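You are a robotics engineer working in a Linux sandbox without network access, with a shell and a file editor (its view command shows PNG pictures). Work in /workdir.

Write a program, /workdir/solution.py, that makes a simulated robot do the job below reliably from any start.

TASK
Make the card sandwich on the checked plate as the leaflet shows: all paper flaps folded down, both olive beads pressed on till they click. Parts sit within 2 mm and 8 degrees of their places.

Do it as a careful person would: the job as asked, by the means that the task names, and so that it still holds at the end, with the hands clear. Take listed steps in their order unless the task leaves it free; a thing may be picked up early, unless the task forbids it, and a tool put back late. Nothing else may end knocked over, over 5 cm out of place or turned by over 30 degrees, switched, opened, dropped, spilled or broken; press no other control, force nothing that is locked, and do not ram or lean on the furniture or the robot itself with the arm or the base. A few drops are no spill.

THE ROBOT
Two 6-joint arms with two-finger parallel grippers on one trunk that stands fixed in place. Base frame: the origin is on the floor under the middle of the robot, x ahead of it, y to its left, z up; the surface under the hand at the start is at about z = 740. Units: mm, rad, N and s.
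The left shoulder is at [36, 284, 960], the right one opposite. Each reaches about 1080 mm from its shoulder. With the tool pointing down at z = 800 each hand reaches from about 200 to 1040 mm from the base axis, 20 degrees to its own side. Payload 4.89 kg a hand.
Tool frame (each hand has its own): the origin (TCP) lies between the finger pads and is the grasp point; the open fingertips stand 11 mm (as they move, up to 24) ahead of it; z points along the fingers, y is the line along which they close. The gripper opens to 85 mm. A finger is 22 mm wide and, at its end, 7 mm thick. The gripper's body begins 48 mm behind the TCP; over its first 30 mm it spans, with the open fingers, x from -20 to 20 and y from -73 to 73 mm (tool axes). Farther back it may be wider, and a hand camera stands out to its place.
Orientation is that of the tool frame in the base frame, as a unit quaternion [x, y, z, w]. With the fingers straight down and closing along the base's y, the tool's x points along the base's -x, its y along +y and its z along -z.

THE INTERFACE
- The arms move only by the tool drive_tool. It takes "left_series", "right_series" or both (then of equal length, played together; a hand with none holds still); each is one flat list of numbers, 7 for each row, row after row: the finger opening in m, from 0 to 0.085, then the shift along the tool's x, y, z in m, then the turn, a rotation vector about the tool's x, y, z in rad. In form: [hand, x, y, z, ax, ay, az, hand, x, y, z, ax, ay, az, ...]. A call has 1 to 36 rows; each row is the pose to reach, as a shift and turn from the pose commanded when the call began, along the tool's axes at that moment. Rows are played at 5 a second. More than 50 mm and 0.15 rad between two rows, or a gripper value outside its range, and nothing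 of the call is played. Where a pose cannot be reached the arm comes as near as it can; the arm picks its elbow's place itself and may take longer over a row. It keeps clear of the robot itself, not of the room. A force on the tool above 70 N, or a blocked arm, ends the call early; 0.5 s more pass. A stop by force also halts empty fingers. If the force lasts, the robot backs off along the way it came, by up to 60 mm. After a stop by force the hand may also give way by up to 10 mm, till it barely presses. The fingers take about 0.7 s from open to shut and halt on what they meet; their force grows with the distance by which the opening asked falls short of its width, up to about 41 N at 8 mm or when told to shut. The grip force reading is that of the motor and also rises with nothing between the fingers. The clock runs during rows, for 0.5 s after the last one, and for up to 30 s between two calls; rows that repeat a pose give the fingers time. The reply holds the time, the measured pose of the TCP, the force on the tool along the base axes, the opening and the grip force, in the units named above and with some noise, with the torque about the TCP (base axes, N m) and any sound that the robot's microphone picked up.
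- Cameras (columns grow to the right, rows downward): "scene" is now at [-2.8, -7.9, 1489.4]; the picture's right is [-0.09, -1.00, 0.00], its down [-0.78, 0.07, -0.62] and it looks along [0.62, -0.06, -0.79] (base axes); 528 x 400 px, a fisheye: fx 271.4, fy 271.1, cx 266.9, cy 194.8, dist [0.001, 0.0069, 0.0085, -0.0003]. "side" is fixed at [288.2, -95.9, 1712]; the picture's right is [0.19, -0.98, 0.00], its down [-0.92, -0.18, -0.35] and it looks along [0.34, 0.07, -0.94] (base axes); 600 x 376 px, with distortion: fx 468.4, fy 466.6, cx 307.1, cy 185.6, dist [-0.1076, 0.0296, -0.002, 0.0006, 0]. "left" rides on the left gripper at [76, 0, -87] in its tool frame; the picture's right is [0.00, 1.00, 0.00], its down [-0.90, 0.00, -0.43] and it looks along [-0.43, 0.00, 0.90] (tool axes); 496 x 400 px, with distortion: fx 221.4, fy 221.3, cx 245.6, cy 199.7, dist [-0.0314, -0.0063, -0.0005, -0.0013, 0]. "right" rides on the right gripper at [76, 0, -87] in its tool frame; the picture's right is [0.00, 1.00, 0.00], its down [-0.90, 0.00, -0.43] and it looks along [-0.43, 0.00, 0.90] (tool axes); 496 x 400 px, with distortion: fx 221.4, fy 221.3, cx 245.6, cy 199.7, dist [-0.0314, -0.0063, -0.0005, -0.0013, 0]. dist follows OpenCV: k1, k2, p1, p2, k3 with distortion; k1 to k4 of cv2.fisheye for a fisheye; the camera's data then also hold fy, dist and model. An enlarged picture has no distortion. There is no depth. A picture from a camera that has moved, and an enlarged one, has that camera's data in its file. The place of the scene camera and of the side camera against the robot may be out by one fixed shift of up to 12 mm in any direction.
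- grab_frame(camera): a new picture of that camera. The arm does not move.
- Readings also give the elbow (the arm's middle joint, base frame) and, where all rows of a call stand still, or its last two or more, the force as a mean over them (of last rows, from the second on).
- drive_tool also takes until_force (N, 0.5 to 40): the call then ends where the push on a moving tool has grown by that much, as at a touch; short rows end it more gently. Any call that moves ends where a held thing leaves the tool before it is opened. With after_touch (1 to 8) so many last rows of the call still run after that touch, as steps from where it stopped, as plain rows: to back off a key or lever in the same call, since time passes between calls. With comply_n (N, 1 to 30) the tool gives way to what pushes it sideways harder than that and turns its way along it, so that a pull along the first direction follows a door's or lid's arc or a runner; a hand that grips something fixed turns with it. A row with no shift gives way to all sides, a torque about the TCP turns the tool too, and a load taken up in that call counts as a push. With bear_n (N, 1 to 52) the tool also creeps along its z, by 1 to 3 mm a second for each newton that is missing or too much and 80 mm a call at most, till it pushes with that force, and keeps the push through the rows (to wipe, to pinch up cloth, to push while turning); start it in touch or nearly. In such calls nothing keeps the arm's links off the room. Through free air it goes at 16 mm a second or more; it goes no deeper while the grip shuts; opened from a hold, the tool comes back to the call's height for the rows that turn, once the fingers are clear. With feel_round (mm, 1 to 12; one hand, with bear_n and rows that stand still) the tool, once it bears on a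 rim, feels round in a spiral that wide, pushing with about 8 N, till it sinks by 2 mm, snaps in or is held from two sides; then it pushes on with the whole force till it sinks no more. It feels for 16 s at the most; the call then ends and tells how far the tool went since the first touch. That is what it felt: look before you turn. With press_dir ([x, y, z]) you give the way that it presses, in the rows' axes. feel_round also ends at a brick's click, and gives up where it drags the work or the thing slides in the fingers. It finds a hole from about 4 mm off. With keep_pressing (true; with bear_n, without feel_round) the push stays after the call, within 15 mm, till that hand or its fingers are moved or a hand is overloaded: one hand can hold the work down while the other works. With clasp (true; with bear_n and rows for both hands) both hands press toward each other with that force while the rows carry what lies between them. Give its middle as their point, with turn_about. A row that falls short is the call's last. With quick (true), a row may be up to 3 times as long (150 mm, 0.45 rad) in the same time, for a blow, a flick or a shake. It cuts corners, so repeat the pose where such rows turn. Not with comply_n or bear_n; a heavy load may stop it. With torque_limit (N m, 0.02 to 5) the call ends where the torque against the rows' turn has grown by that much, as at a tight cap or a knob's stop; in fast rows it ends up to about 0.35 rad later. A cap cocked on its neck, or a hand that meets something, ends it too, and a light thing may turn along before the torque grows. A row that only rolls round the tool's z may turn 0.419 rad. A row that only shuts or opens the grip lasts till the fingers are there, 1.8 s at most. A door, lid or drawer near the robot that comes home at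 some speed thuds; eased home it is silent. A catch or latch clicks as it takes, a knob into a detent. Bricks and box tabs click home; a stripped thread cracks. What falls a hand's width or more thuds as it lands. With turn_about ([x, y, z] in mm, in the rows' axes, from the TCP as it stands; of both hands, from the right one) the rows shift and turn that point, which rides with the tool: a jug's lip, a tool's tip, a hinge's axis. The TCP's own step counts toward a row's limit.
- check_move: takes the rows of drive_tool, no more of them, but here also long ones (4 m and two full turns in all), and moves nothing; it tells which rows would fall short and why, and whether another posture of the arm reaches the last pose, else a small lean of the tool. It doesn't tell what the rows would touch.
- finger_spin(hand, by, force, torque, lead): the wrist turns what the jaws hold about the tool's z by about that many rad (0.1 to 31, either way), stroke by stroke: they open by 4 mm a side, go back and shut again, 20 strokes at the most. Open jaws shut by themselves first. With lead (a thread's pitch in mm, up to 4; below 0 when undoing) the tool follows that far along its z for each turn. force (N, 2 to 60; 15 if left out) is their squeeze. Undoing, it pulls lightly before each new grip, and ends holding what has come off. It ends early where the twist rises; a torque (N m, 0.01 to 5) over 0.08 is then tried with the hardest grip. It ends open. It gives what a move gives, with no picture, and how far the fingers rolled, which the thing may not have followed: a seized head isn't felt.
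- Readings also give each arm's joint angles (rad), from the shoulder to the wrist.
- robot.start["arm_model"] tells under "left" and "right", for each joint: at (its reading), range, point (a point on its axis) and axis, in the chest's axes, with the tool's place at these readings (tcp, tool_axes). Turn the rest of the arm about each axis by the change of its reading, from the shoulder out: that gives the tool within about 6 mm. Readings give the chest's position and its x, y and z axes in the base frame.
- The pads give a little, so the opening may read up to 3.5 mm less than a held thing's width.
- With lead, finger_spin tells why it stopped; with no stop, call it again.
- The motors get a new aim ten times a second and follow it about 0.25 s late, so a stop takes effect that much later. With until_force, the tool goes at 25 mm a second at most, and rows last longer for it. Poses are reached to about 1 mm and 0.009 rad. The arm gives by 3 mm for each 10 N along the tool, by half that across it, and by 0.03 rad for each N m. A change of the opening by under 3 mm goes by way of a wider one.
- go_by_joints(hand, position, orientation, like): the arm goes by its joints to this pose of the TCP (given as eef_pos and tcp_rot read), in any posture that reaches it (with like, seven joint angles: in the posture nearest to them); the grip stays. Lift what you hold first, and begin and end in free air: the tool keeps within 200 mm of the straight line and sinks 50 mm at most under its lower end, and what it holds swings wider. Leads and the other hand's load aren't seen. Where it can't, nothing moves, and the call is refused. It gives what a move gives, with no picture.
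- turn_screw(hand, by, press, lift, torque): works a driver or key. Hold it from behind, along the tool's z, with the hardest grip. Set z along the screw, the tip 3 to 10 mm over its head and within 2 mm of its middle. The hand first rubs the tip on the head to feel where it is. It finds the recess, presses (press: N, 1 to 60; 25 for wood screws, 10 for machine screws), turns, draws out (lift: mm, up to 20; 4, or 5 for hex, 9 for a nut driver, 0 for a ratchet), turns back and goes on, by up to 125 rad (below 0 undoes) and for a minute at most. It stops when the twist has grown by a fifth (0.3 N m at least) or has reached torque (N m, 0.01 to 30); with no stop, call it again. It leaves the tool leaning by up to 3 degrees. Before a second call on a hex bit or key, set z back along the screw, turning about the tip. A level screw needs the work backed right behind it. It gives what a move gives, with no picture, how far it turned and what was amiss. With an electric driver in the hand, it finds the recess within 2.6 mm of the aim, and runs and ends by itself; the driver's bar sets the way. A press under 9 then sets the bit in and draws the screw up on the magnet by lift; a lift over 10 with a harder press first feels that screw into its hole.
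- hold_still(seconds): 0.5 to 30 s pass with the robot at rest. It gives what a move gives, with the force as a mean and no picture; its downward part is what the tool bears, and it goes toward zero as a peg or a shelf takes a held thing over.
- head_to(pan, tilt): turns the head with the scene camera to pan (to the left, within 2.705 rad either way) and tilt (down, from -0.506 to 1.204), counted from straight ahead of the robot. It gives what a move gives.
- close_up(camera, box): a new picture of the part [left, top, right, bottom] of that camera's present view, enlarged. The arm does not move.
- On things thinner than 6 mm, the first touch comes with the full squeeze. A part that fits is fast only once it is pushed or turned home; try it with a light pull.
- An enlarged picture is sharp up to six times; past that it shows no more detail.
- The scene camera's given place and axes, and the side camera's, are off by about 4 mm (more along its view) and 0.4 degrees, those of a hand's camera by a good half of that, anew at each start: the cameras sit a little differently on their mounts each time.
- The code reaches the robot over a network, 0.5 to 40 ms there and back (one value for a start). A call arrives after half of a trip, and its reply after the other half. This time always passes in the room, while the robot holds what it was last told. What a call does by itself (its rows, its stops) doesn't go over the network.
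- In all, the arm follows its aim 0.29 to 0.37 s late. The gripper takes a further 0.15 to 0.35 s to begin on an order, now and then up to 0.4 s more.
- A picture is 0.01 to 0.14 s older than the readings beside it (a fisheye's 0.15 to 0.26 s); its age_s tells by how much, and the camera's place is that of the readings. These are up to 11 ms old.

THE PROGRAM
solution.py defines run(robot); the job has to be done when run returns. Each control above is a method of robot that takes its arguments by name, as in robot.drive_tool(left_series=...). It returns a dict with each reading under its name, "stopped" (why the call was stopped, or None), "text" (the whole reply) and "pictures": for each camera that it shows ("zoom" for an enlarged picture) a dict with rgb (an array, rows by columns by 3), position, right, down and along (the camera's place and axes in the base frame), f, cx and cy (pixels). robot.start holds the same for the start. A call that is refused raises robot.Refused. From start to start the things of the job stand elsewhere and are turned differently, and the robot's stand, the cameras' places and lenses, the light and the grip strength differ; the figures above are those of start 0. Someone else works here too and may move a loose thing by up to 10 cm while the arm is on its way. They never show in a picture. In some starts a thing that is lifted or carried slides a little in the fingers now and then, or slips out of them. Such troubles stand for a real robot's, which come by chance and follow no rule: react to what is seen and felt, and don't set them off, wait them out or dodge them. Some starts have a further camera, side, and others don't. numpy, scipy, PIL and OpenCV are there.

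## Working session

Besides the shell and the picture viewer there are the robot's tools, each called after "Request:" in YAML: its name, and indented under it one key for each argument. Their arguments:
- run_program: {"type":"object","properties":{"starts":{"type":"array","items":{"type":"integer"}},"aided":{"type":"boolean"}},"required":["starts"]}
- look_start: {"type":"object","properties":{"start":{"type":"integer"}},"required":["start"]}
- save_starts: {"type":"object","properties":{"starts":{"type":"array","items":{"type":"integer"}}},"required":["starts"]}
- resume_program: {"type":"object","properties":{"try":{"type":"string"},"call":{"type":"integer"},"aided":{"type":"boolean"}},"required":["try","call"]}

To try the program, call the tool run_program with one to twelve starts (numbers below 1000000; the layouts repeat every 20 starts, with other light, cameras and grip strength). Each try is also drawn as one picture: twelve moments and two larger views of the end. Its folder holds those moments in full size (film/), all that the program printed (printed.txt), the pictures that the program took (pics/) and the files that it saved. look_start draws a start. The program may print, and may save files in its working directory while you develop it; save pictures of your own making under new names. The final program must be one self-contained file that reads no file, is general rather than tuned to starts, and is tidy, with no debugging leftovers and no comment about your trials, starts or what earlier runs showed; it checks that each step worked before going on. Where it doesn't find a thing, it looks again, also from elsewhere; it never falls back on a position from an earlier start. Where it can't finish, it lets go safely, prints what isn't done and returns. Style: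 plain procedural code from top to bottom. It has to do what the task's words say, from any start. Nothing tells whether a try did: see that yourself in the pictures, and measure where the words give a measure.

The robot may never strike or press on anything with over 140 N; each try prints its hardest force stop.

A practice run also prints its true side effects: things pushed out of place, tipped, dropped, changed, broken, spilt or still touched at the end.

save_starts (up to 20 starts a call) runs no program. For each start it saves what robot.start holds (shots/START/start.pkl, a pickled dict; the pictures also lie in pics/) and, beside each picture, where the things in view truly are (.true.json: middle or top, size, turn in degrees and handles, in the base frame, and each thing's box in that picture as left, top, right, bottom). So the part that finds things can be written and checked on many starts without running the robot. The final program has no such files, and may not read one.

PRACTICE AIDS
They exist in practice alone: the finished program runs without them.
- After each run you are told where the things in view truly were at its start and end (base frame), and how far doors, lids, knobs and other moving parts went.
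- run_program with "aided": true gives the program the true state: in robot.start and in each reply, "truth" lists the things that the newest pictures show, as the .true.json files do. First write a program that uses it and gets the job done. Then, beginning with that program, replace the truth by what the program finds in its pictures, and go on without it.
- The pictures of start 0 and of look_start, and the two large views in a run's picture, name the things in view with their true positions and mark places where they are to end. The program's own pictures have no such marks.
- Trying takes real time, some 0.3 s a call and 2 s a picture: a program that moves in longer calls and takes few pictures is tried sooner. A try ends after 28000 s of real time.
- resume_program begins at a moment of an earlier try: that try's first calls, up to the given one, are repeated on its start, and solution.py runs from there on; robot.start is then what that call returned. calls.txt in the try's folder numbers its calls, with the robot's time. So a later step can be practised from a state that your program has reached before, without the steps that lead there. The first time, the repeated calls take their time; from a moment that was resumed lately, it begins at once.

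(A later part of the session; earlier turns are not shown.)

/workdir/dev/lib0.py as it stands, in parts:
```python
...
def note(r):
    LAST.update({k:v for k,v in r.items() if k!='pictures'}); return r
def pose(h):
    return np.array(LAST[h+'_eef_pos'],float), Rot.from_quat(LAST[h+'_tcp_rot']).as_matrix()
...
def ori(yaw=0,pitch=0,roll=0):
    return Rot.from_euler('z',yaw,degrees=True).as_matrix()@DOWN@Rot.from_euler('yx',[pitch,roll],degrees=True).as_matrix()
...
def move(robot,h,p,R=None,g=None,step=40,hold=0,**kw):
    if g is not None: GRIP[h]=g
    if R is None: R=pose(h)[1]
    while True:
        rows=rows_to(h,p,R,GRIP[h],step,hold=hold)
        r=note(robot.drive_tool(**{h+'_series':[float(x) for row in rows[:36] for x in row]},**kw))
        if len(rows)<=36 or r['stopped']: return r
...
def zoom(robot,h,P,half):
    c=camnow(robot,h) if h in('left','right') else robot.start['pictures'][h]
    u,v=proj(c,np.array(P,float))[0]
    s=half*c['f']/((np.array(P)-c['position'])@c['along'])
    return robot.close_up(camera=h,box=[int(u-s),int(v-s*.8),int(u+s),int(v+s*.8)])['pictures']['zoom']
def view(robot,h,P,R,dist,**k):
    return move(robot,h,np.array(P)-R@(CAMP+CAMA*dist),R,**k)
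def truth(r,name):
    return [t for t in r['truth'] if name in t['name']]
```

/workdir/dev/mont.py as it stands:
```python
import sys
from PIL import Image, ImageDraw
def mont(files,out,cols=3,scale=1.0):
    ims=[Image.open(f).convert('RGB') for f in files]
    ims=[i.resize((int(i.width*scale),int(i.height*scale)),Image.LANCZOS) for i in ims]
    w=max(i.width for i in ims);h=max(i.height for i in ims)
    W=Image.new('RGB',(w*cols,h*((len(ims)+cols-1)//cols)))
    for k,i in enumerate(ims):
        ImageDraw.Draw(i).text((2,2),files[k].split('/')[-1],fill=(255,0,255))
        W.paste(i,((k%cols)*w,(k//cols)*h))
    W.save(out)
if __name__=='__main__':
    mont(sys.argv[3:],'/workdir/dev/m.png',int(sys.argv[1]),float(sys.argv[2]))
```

View /workdir/dev/m.png

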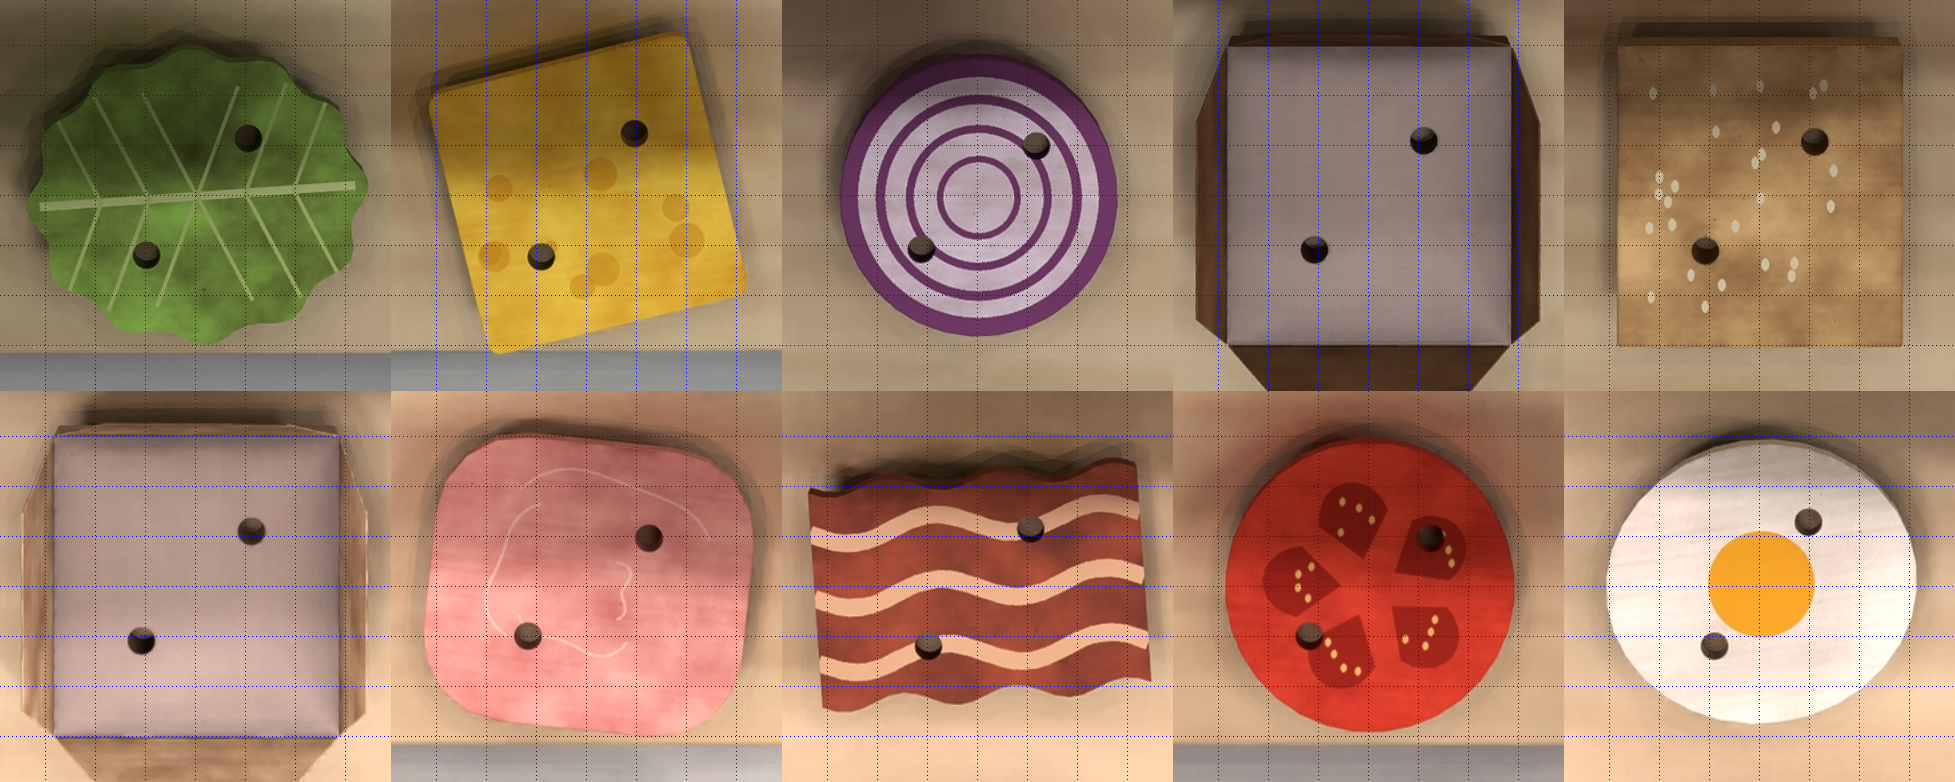

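View /workdir/dev/m2.png

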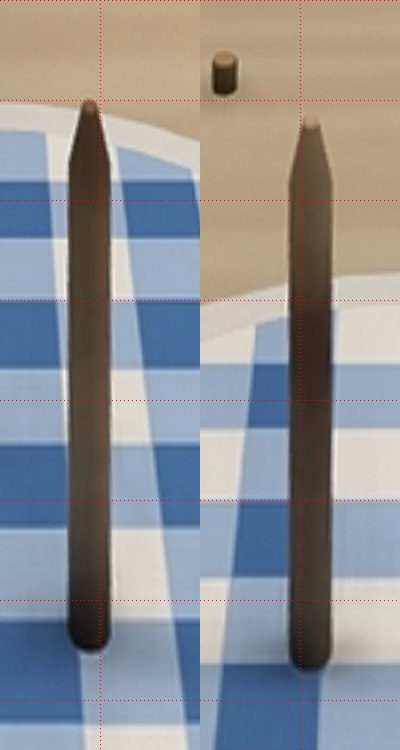

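```bash
cd /workdir; cat dev/lib0.py > solution.py; cat >> solution.py <<'E'
np.set_printoptions(precision=2,suppress=True)
def st(h,tag,r,goal=None,R=None):
    p,Rm=pose(h)
    print(tag,r['clock'],p if goal is None else p-goal,np.degrees(Rot.from_matrix(Rm@(ori() if R is None else R).T).as_rotvec()),r[h+'_force'],r[h+'_opening'],r[h+'_grasp_force'],r['stopped'],[ (k,r[k]) for k in r if 'sound' in k])
def run(robot):
    note(robot.start); h='left'
    move(robot,'right',[450,-420,1000],ori())
    for g in (85,70,57,40,16,0):
        r=move(robot,h,[440,150,775],ori(),g=g,hold=4); st(h,'free',r,[440,150,775])
        r=move(robot,h,[440,150,745],ori(),step=1,until_force=3); st(h,f'touch {g}',r)
    print(r['text'])
    move(robot,h,[440,150,830],ori(),g=85)
    for goal in ([557,115,830],[557,115,830],[557,115,830],[558,115,830],[558,115,830],[558,114.5,830],[558,114.5,800],[558,114.5,800],[615,-35,900],[615,-35,900],[615,-35,900],[615,-35,850],[615,-35,850]):
        r=move(robot,h,goal,ori()); st(h,str(goal),r,goal)
    r=note(robot.hold_still(seconds=1)); st(h,'still',r,goal)
E
```

```text
(no output)
```

Request:
run_program:
  starts: [0]
  aided: true

```text
start 0: the program ran to its end; ended at 54 s after 28 calls; force stops 0; side effects: none; picture: runs/005_start0/film.png
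truly, at the start (base frame, mm): pale bread tile middle [557.0, 115.0, 767.0], turned -90.0 degrees; punched lettuce card middle [733.0, -265.0, 766.0], turned -86.0 degrees; punched ham card middle [733.0, 195.0, 766.0], turned -96.0 degrees; punched cheese card middle [733.0, -160.0, 766.0], turned -82.0 degrees; punched onion card middle [645.0, -265.0, 766.0], turned -93.0 degrees; dark bread tile middle [557.0, -185.0, 767.0], turned -90.0 degrees; punched bacon card middle [645.0, 90.0, 766.0], turned -86.0 degrees; punched tomato card middle [733.0, 90.0, 766.0], turned -96.0 degrees; punched egg card middle [645.0, 195.0, 766.0], turned -82.0 degrees; seeded bread tile middle [645.0, -160.0, 767.0], turned -90.0 degrees; olive bead middle [626.0, 281.0, 750.0], turned 24.0 degrees; olive bead middle [487.0, -132.0, 750.0], turned 170.0 degrees; dark bread tile right flap middle [557.0, -216.0, 775.0], turned to 67.0 degrees (shut 180.0, open 0.0); dark bread tile near flap middle [524.0, -185.0, 775.0], turned to 60.0 degrees (shut 180.0, open 0.0); dark bread tile far flap middle [590.0, -185.0, 775.0], turned to 64.0 degrees (shut 180.0, open 0.0); dark bread tile left flap middle [557.0, -154.0, 775.0], turned to 70.0 degrees (shut 180.0, open 0.0)
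truly, at the end (base frame, mm): pale bread tile middle [557.0, 115.0, 767.0], turned -90.0 degrees; punched lettuce card middle [733.0, -265.0, 766.0], turned -86.0 degrees; punched ham card middle [733.0, 195.0, 766.0], turned -96.0 degrees; punched cheese card middle [733.0, -160.0, 766.0], turned -82.0 degrees; punched onion card middle [645.0, -265.0, 766.0], turned -93.0 degrees; dark bread tile middle [557.0, -185.0, 767.0], turned -90.0 degrees; punched bacon card middle [645.0, 90.0, 766.0], turned -86.0 degrees; punched tomato card middle [733.0, 90.0, 766.0], turned -96.0 degrees; punched egg card middle [645.0, 195.0, 766.0], turned -82.0 degrees; seeded bread tile middle [645.0, -160.0, 767.0], turned -90.0 degrees; olive bead middle [626.0, 281.0, 750.0], turned 24.0 degrees; olive bead middle [487.0, -132.0, 750.0], turned 170.0 degrees; checked plate middle [615.0, -35.0, 786.0], turned -90.0 degrees; sandwich parts board middle [645.0, -35.0, 752.0], turned -90.0 degrees; pale bread tile right flap middle [557.0, 84.0, 775.0], turned to 67.0 degrees (shut 180.0, open 0.0); dark bread tile left flap middle [557.0, -154.0, 775.0], turned to 70.0 degrees (shut 180.0, open 0.0)
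truly, parts that move: dark bread tile right flap turns from 180 (shut) to 0 (open) degrees: 67 at the start, 67 to 67 on the way, 67 at the end; dark bread tile near flap turns from 180 (shut) to 0 (open) degrees: 60 at the start, 60 to 60 on the way, 60 at the end; dark bread tile far flap turns from 180 (shut) to 0 (open) degrees: 64 at the start, 64 to 64 on the way, 64 at the end; dark bread tile left flap turns from 180 (shut) to 0 (open) degrees: 70 at the start, 70 to 70 on the way, 70 at the end; pale bread tile left flap turns from 180 (shut) to 0 (open) degrees: 70 at the start, 70 to 70 on the way, 70 at the end; pale bread tile near flap turns from 180 (shut) to 0 (open) degrees: 60 at the start, 60 to 60 on the way, 60 at the end; pale bread tile right flap turns from 180 (shut) to 0 (open) degrees: 67 at the start, 67 to 67 on the way, 67 at the end; pale bread tile far flap turns from 180 (shut) to 0 (open) degrees: 64 at the start, 64 to 64 on the way, 64 at the end
.1 [-0.3  0.   0.3] [0. 0. 0.] [0.2, 0.0, -0.3] 0.0 29.2 None []
touch 0 38.3 [440.3 149.8 763.9] [0. 0. 0.] [-0.8, 0.0, -0.7] 0.0 29.3 stopped in row 13 (left hand): the force on the tool changed by as much as was asked; the commanded pose now lies on the row's line, as far along as the tool got []
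clock: 38.3
left_eef_pos: [440.3, 149.8, 763.9]
left_tcp_rot: [0.0, 1.0, 0.0, 0.0]
left_force: [-0.8, 0.0, -0.7]
left_ft_torque: [0.03, -0.02, 0.0]
left_opening: 0.0
left_grasp_force: 29.3
left_joint angles: [0.326, 0.394, 0.0, 2.26, 2.655, 1.571, 0.326]
left_elbow: [211.0, 359.7, 1352.3]
right_eef_pos: [450.7, -420.0, 999.5]
right_tcp_rot: [0.0, 1.0, 0.0, 0.0]
right_force: [0.5, -0.2, 0.3]
right_ft_torque: [-0.02, -0.01, 0.01]
right_opening: 85.2
right_grasp_force: 0.0
right_joint angles: [-0.351, -0.244, 0.0, 2.155, 1.911, 1.571, -0.351]
right_elbow: [-30.1, -376.5, 1372.3]
left joints allow a turn about the tool's z of: [3.316, -2.618]
chest position: [0.0, 0.1, 960.0]
chest axes: [[1.0, 0.0, 0.0], [0.0, 1.0, 0.0], [0.0, 0.0, 1.0]]
head pan, tilt: [-0.094, 0.904]
stopped in row 13 (left hand): the force on the tool changed by as much as was asked; the commanded pose now lies on the row's line, as far along as the tool got
[557, 115, 830] 40.8 [ 0.4  0.5 -1.7] [0. 0. 0.] [0.0, -0.6, -0.9] 85.2 0.1 None []
[557, 115, 830] 41.7 [ 0.  -0.4  0.3] [ 0.   -0.11  0.  ] [-0.3, 1.1, 0.0] 85.2 0.1 None []
[557, 115, 830] 42.6 [-0.1  0.8  0.5] [ 0.   -0.11  0.  ] [0.5, 0.2, 0.3] 85.2 0.1 None []
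[558, 115, 830] 43.5 [-0.4 -0.6 -0.4] [ 0.   -0.11  0.  ] [-0.4, 0.3, -0.2] 85.2 0.0 None []
[558, 115, 830] 44.4 [-0.1 -0.4  0.5] [0.   0.34 0.  ] [0.1, 0.2, 0.3] 85.2 0.0 None []
[558, 114.5, 830] 45.2 [-0.2  0.  -0.5] [ 0.   -0.11  0.  ] [0.0, 0.9, 0.4] 85.2 0.0 None []
[558, 114.5, 800] 46.1 [0.2 0.4 0.6] [ 0.   -0.11  0.  ] [0.6, -0.3, -0.2] 85.2 0.0 None []
[558, 114.5, 800] 47.0 [ 0.1  0.5 -0.5] [ 0.   -0.11  0.  ] [0.1, -0.5, 0.0] 85.2 0.0 None []
[615, -35, 900] 48.7 [-0.2 -0.7 -0.5] [0.34 0.34 0.11] [0.8, -1.1, -0.4] 85.2 0.1 None []
[615, -35, 900] 49.5 [ 0.7 -0.5  0.6] [-0.46 -0.11  0.  ] [0.6, 0.5, -0.2] 85.2 0.1 None []
[615, -35, 900] 50.4 [0.1 0.3 0.4] [ 0.11 -0.11  0.  ] [-0.1, 0.9, 0.8] 85.2 0.2 None []
[615, -35, 850] 51.5 [-1.   0.5  0.5] [ 0.11 -0.11  0.  ] [-0.1, 0.0, 0.6] 85.2 0.1 None []
[615, -35, 850] 52.4 [ 0.3  0.1 -0.8] [0.11 0.34 0.  ] [-0.7, 0.2, -0.3] 85.2 0.1 None []
still 53.9 [ 0.3  0.  -0.5] [0.11 0.34 0.  ] [-0.3, -0.1, 0.1] 85.2 0.0 None []
```

```bash
cd /workdir; head -13 runs/005_start0/printed.txt | cut -c1-130
```

```text
free 4.8 [-0.7 -0.6  0.6] [0. 0. 0.] [0.3, 0.3, 0.1] 85.1 0.1 None []
touch 85 10.7 [440.5 150.6 751. ] [0. 0. 0.] [0.1, -0.8, -0.2] 85.1 0.2 stopped in row 27 (left hand): the force on the tool chang
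free 12.4 [ 0.  -0.2 -0.3] [0. 0. 0.] [0.4, -0.1, 0.3] 70.3 0.1 None []
touch 70 17.1 [440.2 150.  756.1] [0. 0. 0.] [0.8, -0.1, 1.0] 70.3 0.4 stopped in row 21 (left hand): the force on the tool change
free 18.8 [-0.1  0.   0.1] [0. 0. 0.] [0.2, 0.3, -0.3] 57.0 0.0 None []
touch 57 23.0 [439.9 149.6 759.5] [0. 0. 0.] [0.3, 0.0, 0.5] 57.0 0.3 stopped in row 18 (left hand): the force on the tool changed
free 24.7 [0.8 0.5 0.2] [0. 0. 0.] [0.4, 0.2, 0.5] 40.3 0.1 None []
touch 40 28.5 [439.9 150.3 762.5] [0. 0. 0.] [-0.2, -0.7, -0.2] 40.3 0.1 stopped in row 17 (left hand): the force on the tool chan
free 30.2 [-0.2 -0.6 -0.2] [0. 0. 0.] [-0.3, -0.3, -0.1] 16.4 0.0 None []
touch 16 33.4 [439.9 149.9 764.3] [0. 0. 0.] [-0.3, -0.1, -0.1] 16.4 0.2 stopped in row 13 (left hand): the force on the tool chan
free 35.1 [-0.3  0.   0.3] [0. 0. 0.] [0.2, 0.0, -0.3] 0.0 29.2 None []
touch 0 38.3 [440.3 149.8 763.9] [0. 0. 0.] [-0.8, 0.0, -0.7] 0.0 29.3 stopped in row 13 (left hand): the force on the tool change
clock: 38.3
```

```bash
cd /workdir; cat dev/lib0.py > solution.py; cat >> solution.py <<'E'
def run(robot):
    note(robot.start); D=[]
    move(robot,'right',[450,-420,1000],ori())
    h='left'
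    B=[t for t in truth(robot.start,'bead') if t['tilt']>10][0]; print(B)
    for yaw,pitch,dist in [(0,0,230),(-45,0,260),(-70,-20,300)]:
        R=ori(yaw,pitch,0)
        if yaw: R=Rot.from_euler('y',-15,degrees=True).as_matrix()@R
        r=view(robot,h,B['centre'],R,dist,hold=2)
        D.append(zoom(robot,h,B['centre'],30))
        r=robot.grab_frame(camera=h); D.append(r['pictures'][h])
        print([t for t in r['truth'] if 'bread' not in t['name'] and 'punch' not in t['name']])
    r=move(robot,h,[800,330,880],ori(-90,-50)); r=robot.grab_frame(camera=h); D.append(r['pictures'][h])
    print([t for t in r['truth'] if 'bread' not in t['name'] and 'punch' not in t['name']])
    r=robot.close_up(camera=h,box=[150,100,350,280]); D.append(r['pictures']['zoom'])
    pickle.dump(D,open('D.pkl','wb'))
E
```

```text
(no output)
```

Request:
run_program:
  starts: [9]
  aided: true

```text
start 9: the program ran to its end; ended at 11 s after 13 calls; force stops 0; side effects: none; picture: runs/006_start9/film.png
truly, at the start (base frame, mm): pale bread tile middle [557.0, 65.0, 767.0], turned -90.0 degrees; punched lettuce card middle [733.0, -315.0, 766.0], turned -86.0 degrees; punched ham card middle [733.0, 145.0, 766.0], turned -96.0 degrees; punched cheese card middle [733.0, -210.0, 766.0], turned -82.0 degrees; punched onion card middle [645.0, -315.0, 766.0], turned -93.0 degrees; dark bread tile middle [557.0, -235.0, 767.0], turned -90.0 degrees; punched bacon card middle [645.0, 40.0, 766.0], turned -86.0 degrees; punched tomato card middle [733.0, 40.0, 766.0], turned -96.0 degrees; punched egg card middle [645.0, 145.0, 766.0], turned -82.0 degrees; seeded bread tile middle [645.0, -210.0, 767.0], turned -90.0 degrees; olive bead middle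 [789.0, -254.0, 750.0], turned 92.0 degrees; olive bead middle [810.0, -50.0, 749.0], turned 108.0 degrees; dark bread tile right flap middle [557.0, -266.0, 775.0], turned to 67.0 degrees (shut 180.0, open 0.0); pale bread tile left flap middle [557.0, 95.0, 775.0], turned to 70.0 degrees (shut 180.0, open 0.0); pale bread tile far flap middle [589.0, 65.0, 775.0], turned to 64.0 degrees (shut 180.0, open 0.0); dark bread tile near flap middle [524.0, -235.0, 775.0], turned to 60.0 degrees (shut 180.0, open 0.0)
truly, at the end (base frame, mm): pale bread tile middle [557.0, 65.0, 767.0], turned -90.0 degrees; punched lettuce card middle [733.0, -315.0, 766.0], turned -86.0 degrees; punched ham card middle [733.0, 145.0, 766.0], turned -96.0 degrees; punched cheese card middle [733.0, -210.0, 766.0], turned -82.0 degrees; punched onion card middle [645.0, -315.0, 766.0], turned -93.0 degrees; dark bread tile middle [557.0, -235.0, 767.0], turned -90.0 degrees; punched bacon card middle [645.0, 40.0, 766.0], turned -86.0 degrees; punched tomato card middle [733.0, 40.0, 766.0], turned -96.0 degrees; punched egg card middle [645.0, 145.0, 766.0], turned -82.0 degrees; seeded bread tile middle [645.0, -210.0, 767.0], turned -90.0 degrees; olive bead middle [789.0, -254.0, 750.0], turned 92.0 degrees; olive bead middle [810.0, -50.0, 749.0], turned 108.0 degrees; yellow napkin middle [731.0, 390.0, 763.0], its own corners [[683.0, 405.0, 740.0], [653.0, 356.0, 792.0], [830.0, 369.0, 768.0], [771.0, 355.0, 740.0]], 20% lying open; dark bread tile right flap middle [557.0, -266.0, 775.0], turned to 67.0 degrees (shut 180.0, open 0.0); dark bread tile near flap middle [524.0, -235.0, 775.0], turned to 60.0 degrees (shut 180.0, open 0.0); dark bread tile far flap middle [589.0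, -235.0, 775.0], turned to 64.0 degrees (shut 180.0, open 0.0)
truly, parts that move: dark bread tile right flap turns from 180 (shut) to 0 (open) degrees: 67 at the start, 67 to 67 on the way, 67 at the end; pale bread tile left flap turns from 180 (shut) to 0 (open) degrees: 70 at the start, 70 to 70 on the way, 70 at the end; pale bread tile far flap turns from 180 (shut) to 0 (open) degrees: 64 at the start, 64 to 64 on the way, 64 at the end; dark bread tile near flap turns from 180 (shut) to 0 (open) degrees: 60 at the start, 60 to 60 on the way, 60 at the end; pale bread tile near flap turns from 180 (shut) to 0 (open) degrees: 60 at the start, 60 to 60 on the way, 60 at the end; pale bread tile right flap turns from 180 (shut) to 0 (open) degrees: 67 at the start, 67 to 67 on the way, 67 at the end; dark bread tile far flap turns from 180 (shut) to 0 (open) degrees: 64 at the start, 64 to 64 on the way, 64 at the end
35.0, 763.0]}
[{'name': 'olive bead', 'centre': [789.0, -254.0, 750.0], 'size': [16.0, 16.0, 20.0], 'yaw': 92.0, 'tilt': 0, 'foot_top_z': [740.0, 760.0]}, {'name': 'olive bead', 'centre': [810.0, -50.0, 749.0], 'size': [16.0, 16.0, 20.0], 'yaw': 108.0, 'tilt': 112, 'foot_top_z': [735.0, 763.0]}, {'name': 'sandwich leaflet', 'centre': [917.0, -63.0, 873.0], 'size': [420.0, 193.0, 265.0], 'yaw': -89.0, 'tilt': 0, 'foot_top_z': [740.0, 1005.0]}, {'name': 'sandwich parts board', 'centre': [645.0, -85.0, 752.0], 'size': [560.0, 260.0, 24.0], 'yaw': -90.0, 'tilt': 0, 'foot_top_z': [740.0, 764.0]}, {'name': 'checked plate', 'centre': [615.0, -85.0, 786.0], 'size': [132.0, 132.0, 67.0], 'yaw': -90.0, 'tilt': 0, 'foot_top_z': [752.0, 819.0]}]
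[{'name': 'olive bead', 'centre': [789.0, -254.0, 750.0], 'size': [16.0, 16.0, 20.0], 'yaw': 92.0, 'tilt': 0, 'foot_top_z': [740.0, 760.0]}, {'name': 'olive bead', 'centre': [810.0, -50.0, 749.0], 'size': [16.0, 16.0, 20.0], 'yaw': 108.0, 'tilt': 112, 'foot_top_z': [735.0, 763.0]}, {'name': 'sandwich leaflet', 'centre': [917.0, -63.0, 873.0], 'size': [420.0, 193.0, 265.0], 'yaw': -89.0, 'tilt': 0, 'foot_top_z': [740.0, 1005.0]}, {'name': 'sandwich parts board', 'centre': [645.0, -85.0, 752.0], 'size': [560.0, 260.0, 24.0], 'yaw': -90.0, 'tilt': 0, 'foot_top_z': [740.0, 764.0]}, {'name': 'checked plate', 'centre': [615.0, -85.0, 786.0], 'size': [132.0, 132.0, 67.0], 'yaw': -90.0, 'tilt': 0, 'foot_top_z': [752.0, 819.0]}]
[{'name': 'olive bead', 'centre': [789.0, -254.0, 750.0], 'size': [16.0, 16.0, 20.0], 'yaw': 92.0, 'tilt': 0, 'foot_top_z': [740.0, 760.0]}, {'name': 'olive bead', 'centre': [810.0, -50.0, 749.0], 'size': [16.0, 16.0, 20.0], 'yaw': 108.0, 'tilt': 112, 'foot_top_z': [735.0, 763.0]}, {'name': 'sandwich parts board', 'centre': [645.0, -85.0, 752.0], 'size': [560.0, 260.0, 24.0], 'yaw': -90.0, 'tilt': 0, 'foot_top_z': [740.0, 764.0]}]
[{'name': 'olive bead', 'centre': [789.0, -254.0, 750.0], 'size': [16.0, 16.0, 20.0], 'yaw': 92.0, 'tilt': 0, 'foot_top_z': [740.0, 760.0]}, {'name': 'olive bead', 'centre': [810.0, -50.0, 749.0], 'size': [16.0, 16.0, 20.0], 'yaw': 108.0, 'tilt': 112, 'foot_top_z': [735.0, 763.0]}, {'name': 'yellow napkin', 'centre': [731.0, 390.0, 763.0], 'corners': [[625.0, 373.0, 751.0], [794.0, 334.0, 747.0], [830.0, 369.0, 768.0], [681.0, 429.0, 740.0]], 'top_z': 795.0, 'own_corners': [[683.0, 405.0, 740.0], [653.0, 356.0, 792.0], [830.0, 369.0, 768.0], [771.0, 355.0, 740.0]], 'lies_open': 0.2}]
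```

```bash
cd /workdir; python3 dev/mont.py 4 1 $(ls runs/006_start9/pics/*.png | grep -v 000_)
```

```text
(no output)
```

View /workdir/dev/m.png

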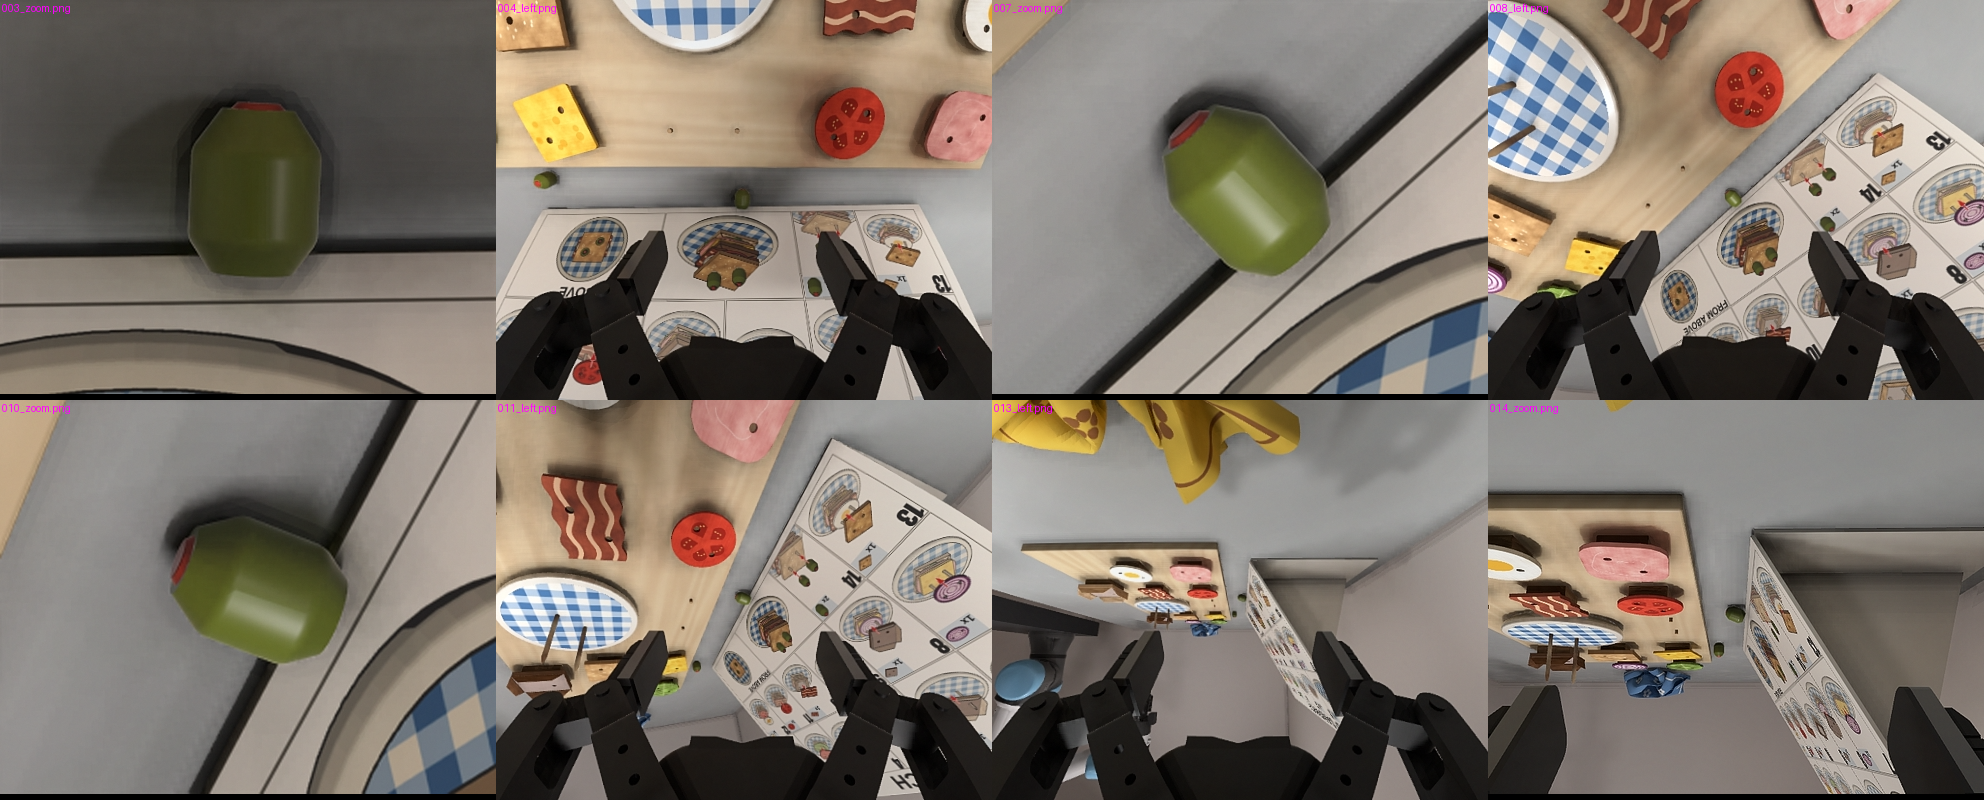

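```bash
cd /workdir; mkdir -p src; cat > src/a_core.py <<'E'
import cv2
import numpy as np
from scipy import ndimage
from scipy.optimize import least_squares
from scipy.spatial.transform import Rotation

UP = np.array([0.0, 0.0, 1.0])
TOOL_DOWN = np.diag([-1.0, 1.0, -1.0])
SIDE = {"left": 1, "right": -1}
CHECK = 9.833
PIN = np.array([-11.0, 11.0, 0.0])
PIN_HEIGHT = 53.0
HOLE_RADIUS = 2.75
LENS_PLACE = np.array([75.6, 0.0, -86.5])
LENS_AXES = np.array([[0.0, 1.0, 0.0], [-0.9026, 0.0, -0.4305], [-0.4305, 0.0, 0.9026]]).T

state = {}


def turn(angle):
    return Rotation.from_rotvec(UP * angle).as_matrix()


def unit(v):
    return v / np.linalg.norm(v, axis=-1, keepdims=True)


def wrap(angle, period=2 * np.pi):
    return (angle + period / 2) % period - period / 2


def make_pose(place, yaw=0.0, lean=(0.0, 0.0)):
    return np.array([*place, lean[0], lean[1], yaw], float)


def axes_of(pose):
    return Rotation.from_rotvec([pose[3], pose[4], 0.0]).as_matrix() @ turn(pose[5]) @ TOOL_DOWN


def pose_of(place, axes, near_yaw=0.0):
    back = -axes[:, 2]
    hinge = np.cross(UP, back)
    lean = hinge / max(np.linalg.norm(hinge), 1e-9) * np.arctan2(np.linalg.norm(hinge), back[2])
    flat = Rotation.from_rotvec(-lean).as_matrix() @ axes @ TOOL_DOWN
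    return make_pose(place, near_yaw + wrap(np.arctan2(flat[1, 0], flat[0, 0]) - near_yaw), lean)


def tip_ahead(opening):
    return np.interp(opening, [0, 16, 28, 40, 48, 57, 70, 85], [23.9, 24.3, 23.7, 22.5, 21.3, 19.5, 16.1, 11.0])


def read(hand, name):
    return np.array(state["reply"][f"{hand}_{name}"], float)


def measured(hand):
    axes = Rotation.from_quat(read(hand, "tcp_rot")).as_matrix()
    return pose_of(read(hand, "eef_pos"), axes, state["aim"][hand][5])


def play(hand, poses, openings, **options):
    for first in range(0, len(poses), 20):
        base = state["aim"][hand]
        axes = axes_of(base)
        series = []
        for pose, opening in zip(poses[first:first + 20], openings[first:first + 20]):
            shift = axes.T @ (pose[:3] - base[:3]) / 1000
            series += [opening / 1000, *shift, *Rotation.from_matrix(axes.T @ axes_of(pose)).as_rotvec()]
        state["reply"] = state["robot"].drive_tool(**{f"{hand}_series": [float(v) for v in series]}, **options)
        state["aim"][hand], state["opening"][hand] = np.array(pose), opening
        if state["reply"]["stopped"]:
            state["aim"][hand] = base
            state["aim"][hand] = measured(hand)
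            return False
    return True


def move(hand, *goals, step=40.0, opening=None, **options):
    poses, last = [], state["aim"][hand]
    for goal in goals:
        way = goal - last
        count = int(max(np.linalg.norm(way[:3]) / step, (np.hypot(*way[3:5]) + abs(way[5])) / 0.14)) + 1
        poses += [last + way * (k + 1) / count for k in range(count)]
        last = goal
    opening = state["opening"][hand] if opening is None else opening
    return play(hand, poses, [opening] * len(poses), **options)


def shifted(pose, shift):
    return pose + np.r_[shift, 0.0, 0.0, 0.0]


def rise(hand, height, **options):
    return move(hand, shifted(state["aim"][hand], UP * height), **options)


def set_fingers(hand, opening):
    play(hand, [state["aim"][hand]] * 2, [opening] * 2)


def park(hand):
    here = state["aim"][hand]
    move(hand, shifted(here, UP * max(0.0, 930 - here[2])), make_pose([450, 420 * SIDE[hand], 1000]), step=48, opening=85)


def camera(picture, fix=np.zeros(7)):
    axes = Rotation.from_matrix(np.stack([picture["right"], picture["down"], picture["along"]], 1)).as_matrix()
    return {"rgb": picture["rgb"], "place": picture["position"] + axes @ fix[:3],
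            "axes": axes @ Rotation.from_rotvec(fix[3:6]).as_matrix(),
            "f": picture["f"] * (1 + fix[6]), "centre": np.array([picture["cx"], picture["cy"]])}


def project(view, points):
    q = (points - view["place"]) @ view["axes"]
    return q[..., :2] / q[..., 2:] * view["f"] + view["centre"]


def rays(view, pixels):
    flat = (pixels - view["centre"]) / view["f"]
    return unit(np.concatenate([flat, np.ones_like(flat[..., :1])], -1) @ view["axes"].T)


def on_level(view, pixels, height):
    way = rays(view, pixels)
    return view["place"] + way * (height - view["place"][2]) / way[..., 2:]


def snap(hand, point, half):
    pose = measured(hand)
    axes = axes_of(pose)
    q = (point - pose[:3] - axes @ LENS_PLACE) @ axes @ LENS_AXES
    lens = state["lens"][hand]
    flat = q[:2] / q[2]
    flat = flat * (1 + lens["dist"][0] * flat @ flat)
    u, v = flat * lens["f"] + [lens["cx"], lens["cy"]]
    size = half * lens["f"] / q[2]
    box = [round(u - 1.25 * size), round(v - size), round(u + 1.25 * size), round(v + size)]
    return state["robot"].close_up(camera=hand, box=box)["pictures"]["zoom"]


def look(hand, point, half):
    return camera(snap(hand, point, half), state["fix"][hand])


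def viewpoint(point, distance, yaw=0.0, pitch=0.0):
    pose = make_pose(point, yaw, turn(yaw)[:2, 1] * pitch)
    return shifted(pose, -axes_of(pose) @ (LENS_PLACE + LENS_AXES[:, 2] * distance))


def flatten(view, middle, axes, half, grain):
    steps = np.arange(-round(half / grain), round(half / grain) + 1) * grain
    points = middle + steps[:, None, None] * axes[:, 0] + steps[None, :, None] * axes[:, 1]
    pixels = project(view, points).astype(np.float32)
    return cv2.remap(view["rgb"], pixels[..., 0], pixels[..., 1], cv2.INTER_LINEAR, borderMode=cv2.BORDER_REPLICATE), points


def sample(image, pixels):
    return ndimage.map_coordinates(image, [pixels[..., 1], pixels[..., 0]], order=1, cval=np.nan)


def check_edges(view, middle, yaw):
    lines = [(i, j) for i in range(-5, 6) for j in np.arange(-5.5, 6) if np.hypot(i, j) < 5.4]
    spots = np.array([[i, j, 0] for i, j in lines] + [[j, i, 0] for i, j in lines]) * CHECK
    normals = np.repeat([[1.0, 0, 0], [0, 1.0, 0]], len(lines), 0)
    across, along = np.linspace(-3, 3, 61), np.linspace(-2.5, 2.5, 7)
    grid = spots[:, None, None] + normals[:, None, None] * across[:, None, None] + normals[:, None, None, [1, 0, 2]] * along[:, None]
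    pixels = project(view, grid @ turn(yaw).T + middle)
    red, blue = (sample(view["rgb"][..., k].astype(float), pixels) for k in (0, 2))
    slope = ndimage.gaussian_filter1d(red.mean(2), 3, order=1, axis=1)
    weight = np.clip(abs(slope) - 0.4 * abs(slope).max(1, keepdims=True), 1e-9, None)
    offset = weight @ across / weight.sum(1)
    good = np.isfinite(offset) & (blue.min((1, 2)) > 0.6 * blue.max((1, 2)))
    seen = project(view, (spots + normals * offset[:, None])[good] @ turn(yaw).T + middle)
    return seen, spots[good], normals[good], np.sign(slope.sum(1))[good]


def calibrate(hand, middle, yaw):
    records = []
    for swing, pitch, distance in [(0, 0.3, 230), (1.4, 0, 240), (0.7, -0.35, 230), (-0.9, 0, 240), (0, -0.2, 330)]:
        move(hand, viewpoint(middle, distance, -SIDE[hand] * swing, pitch), step=48, opening=85)
        picture = snap(hand, middle, 68)
        view = camera(picture)
        rgb = view["rgb"].astype(float)
        blue = ndimage.binary_opening((rgb[..., 2] - rgb[..., 0]) / (rgb[..., 2] + rgb[..., 0] + 1) > 0.1, iterations=2)
        points = on_level(view, np.argwhere(blue)[:, ::-1], middle[2])
        points = points[np.linalg.norm(points - middle, axis=1) < 70]
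        centre, _ = cv2.minEnclosingCircle(points[:, :2].astype(np.float32))
        records.append((picture, *check_edges(view, np.array([*centre, middle[2]]), yaw)))

    def misfit(x):
        errors = [[x[6] * 20]]
        for picture, seen, spots, normals, sign in records:
            points = (on_level(camera(picture, x[:7]), seen, x[9]) - x[7:10]) @ turn(x[10])
            errors.append(((points - spots) * normals).sum(1) - sign * x[11])
        return np.concatenate(errors)

    fit = least_squares(misfit, np.r_[np.zeros(7), middle, yaw, 0], loss="soft_l1", f_scale=0.1, x_scale="jac")
    print("calib", hand, fit.x.round(4), np.median(abs(fit.fun)).round(3))
    state["fix"][hand] = fit.x[:7]
    state["plate"][hand] = (fit.x[7:10], fit.x[10])


def ring_scores(flat, grain):
    image = np.log(cv2.GaussianBlur(flat.astype(np.float32), (0, 0), 1.0) + 25)
    gx, gy = np.gradient(image, grain, axis=(0, 1))
    xx, yy, xy = (gx * gx).sum(2), (gy * gy).sum(2), (gx * gy).sum(2)
    total = xx + yy + 0.05
    reach = int(HOLE_RADIUS / grain) + 4
    x, y = np.mgrid[-reach:reach + 1, -reach:reach + 1] * grain
    ring = np.exp(-0.5 * ((np.hypot(x, y) - HOLE_RADIUS) / grain) ** 2)
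    ring, angle = ring / ring.sum(), 2 * np.arctan2(y, x)
    return (cv2.filter2D((xx - yy) / total, -1, ring * np.cos(angle)) + cv2.filter2D(2 * xy / total, -1, ring * np.sin(angle)))


def find_holes(view, middle, axes, half, grain=0.2):
    flat, points = flatten(view, middle, axes, half, grain)
    score = ring_scores(flat, grain)
    peaks = np.argwhere((score == ndimage.maximum_filter(score, int(4 / grain))) & (score > 0.3))
    holes = [(points[i, j], score[i, j]) for i, j in peaks]
    pairs = [(s + t - 0.1 * abs(np.linalg.norm(p - q) - 31.11), p, q) for k, (p, s) in enumerate(holes) for q, t in holes[:k]
             if abs(np.linalg.norm(p - q) - 31.11) < 3]
    print('   holes', sorted([round(float(s), 2) for p, s in holes])[::-1][:5])
    return sorted(pairs, key=lambda pair: -pair[0])


def begin(robot):
    state.update(robot=robot, reply=robot.start, aim={hand: np.zeros(6) for hand in SIDE}, fix={}, plate={},
                 opening={hand: 85.0 for hand in SIDE})
    state["lens"] = {hand: robot.grab_frame(camera=hand)["pictures"][hand] for hand in SIDE}
    state["aim"] = {hand: measured(hand) for hand in SIDE}
E
cat > dev/t1.py <<'E'
np.set_printoptions(precision=2,suppress=True,linewidth=200)
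def tr(name,r=None): return [t for t in (r or state['reply']).get('truth',[]) if name in t['name']]
def st(h,tag):
    r=state['reply']; m=measured(h)
    print(tag,r['clock'],m[:3],np.degrees(m[3:]),'tip',round(m[2]-tip_ahead(r[h+'_opening']),1),r[h+'_force'],r[h+'_opening'],r[h+'_grasp_force'],(r['stopped'] or '')[:70],[l for l in r['text'].split('\n') if 'sound' in l or 'click' in l or 'heard' in l])
def flaps(h,name):
    r=state['robot'].grab_frame(camera=h)
    print([(t['name'][-10:],t.get('now'),t['centre'],t.get('tilt')) for t in tr(name,r)])
def fold(h,name,top):
    P,yaw=state['plate'][h]
    for sw,half in ((0,28.5),(-SIDE[h]*np.pi/2,30)):
        at=lambda g,z: make_pose([P[0],P[1],z+tip_ahead(g)],yaw+sw)
        move(h,at(85,P[2]+65),opening=85)
        move(h,at(85,top+5),step=15)
        gs=np.linspace(85,2*half-20,12)
        play(h,[at(g,top+5) for g in gs],gs); st(h,'closed'); flaps(h,name)
        move(h,at(gs[-1],top-2),step=1,until_force=5); st(h,'touch'); flaps(h,name)
        rise(h,-4,step=1); st(h,'press'); flaps(h,name)
        move(h,at(gs[-1],top+20)); move(h,at(85,P[2]+65),opening=85); flaps(h,name)
def run(robot):
    begin(robot)
    T={t['name']:t for t in robot.start['truth'] if 'flap' not in t['name']}
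    off=np.array(T['seeded bread tile']['centre'])-[645,-160,767]
    PL=np.array([615,-35,765.5])+off
    park('left'); calibrate('right',PL,0); park('right'); calibrate('left',PL,0)
    top=765.5; cur='left'
    for name in ['pale','lettuce','ham','cheese','onion','dark','bacon','tomato','egg','seeded']:
        t=[t for n,t in T.items() if name in n][0]; c=np.array([*t['centre'][:2],t['foot_top_z'][1]]); th=t['size'][2]
        h='left' if c[1]>PL[1] else 'right'
        if h!=cur: park(cur); cur=h
        print('==',name)
        yaw=np.radians(t['yaw']+90+(6 if name=='cheese' else 0)); w=t['size'][0]-(6 if name=='cheese' else 0)
        g=make_pose(c+UP*(tip_ahead(w)-th-2.5),yaw)
        move(h,shifted(g,UP*80),opening=85); move(h,g,step=20)
        set_fingers(h,w-12); st(h,'grip')
        m=measured(h); depth=m[2]-c[2]
        P,py=state['plate'][h]
        up=P[2]+PIN_HEIGHT+6+th+depth
        move(h,make_pose([*g[:2],up+10],yaw),make_pose([*P[:2],up],py+np.radians(6 if name=='cheese' else 0)),step=25); st(h,'over')
        m=measured(h); A=axes_of(m); mid=m[:3]+A[:,2]*depth
        s,p,q=find_holes(look(h,mid,36),mid,A,30)[0]
        d=wrap(np.arctan2(*(p-q)[1::-1])-np.radians(135)-py,np.pi); e=(p+q)/2-P
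        print('in hand',((p+q)/2-mid),np.linalg.norm(p-q),np.degrees(d),e)
        goal=make_pose([m[0]-e[0],m[1]-e[1],up],m[5]-d); move(h,goal)
        move(h,shifted(goal,UP*(top+th+depth-up)),step=4,until_force=6); st(h,'down')
        set_fingers(h,min(85,w+12)); move(h,shifted(goal,UP*10),step=25)
        top+=th
        r=robot.grab_frame(camera=h); print([(t['centre'],t.get('yaw'),t.get('tilt'),t.get('foot_top_z')) for t in tr(name,r) if 'flap' not in t['name']],[(t['name'][:2]+t['name'][15:-4],t['now']) for t in tr('flap',r)])
        if name in('pale','dark'): fold(h,name,top); top+=1
E
cat src/a_core.py dev/t1.py > solution.py
```

```text
(no output)
```

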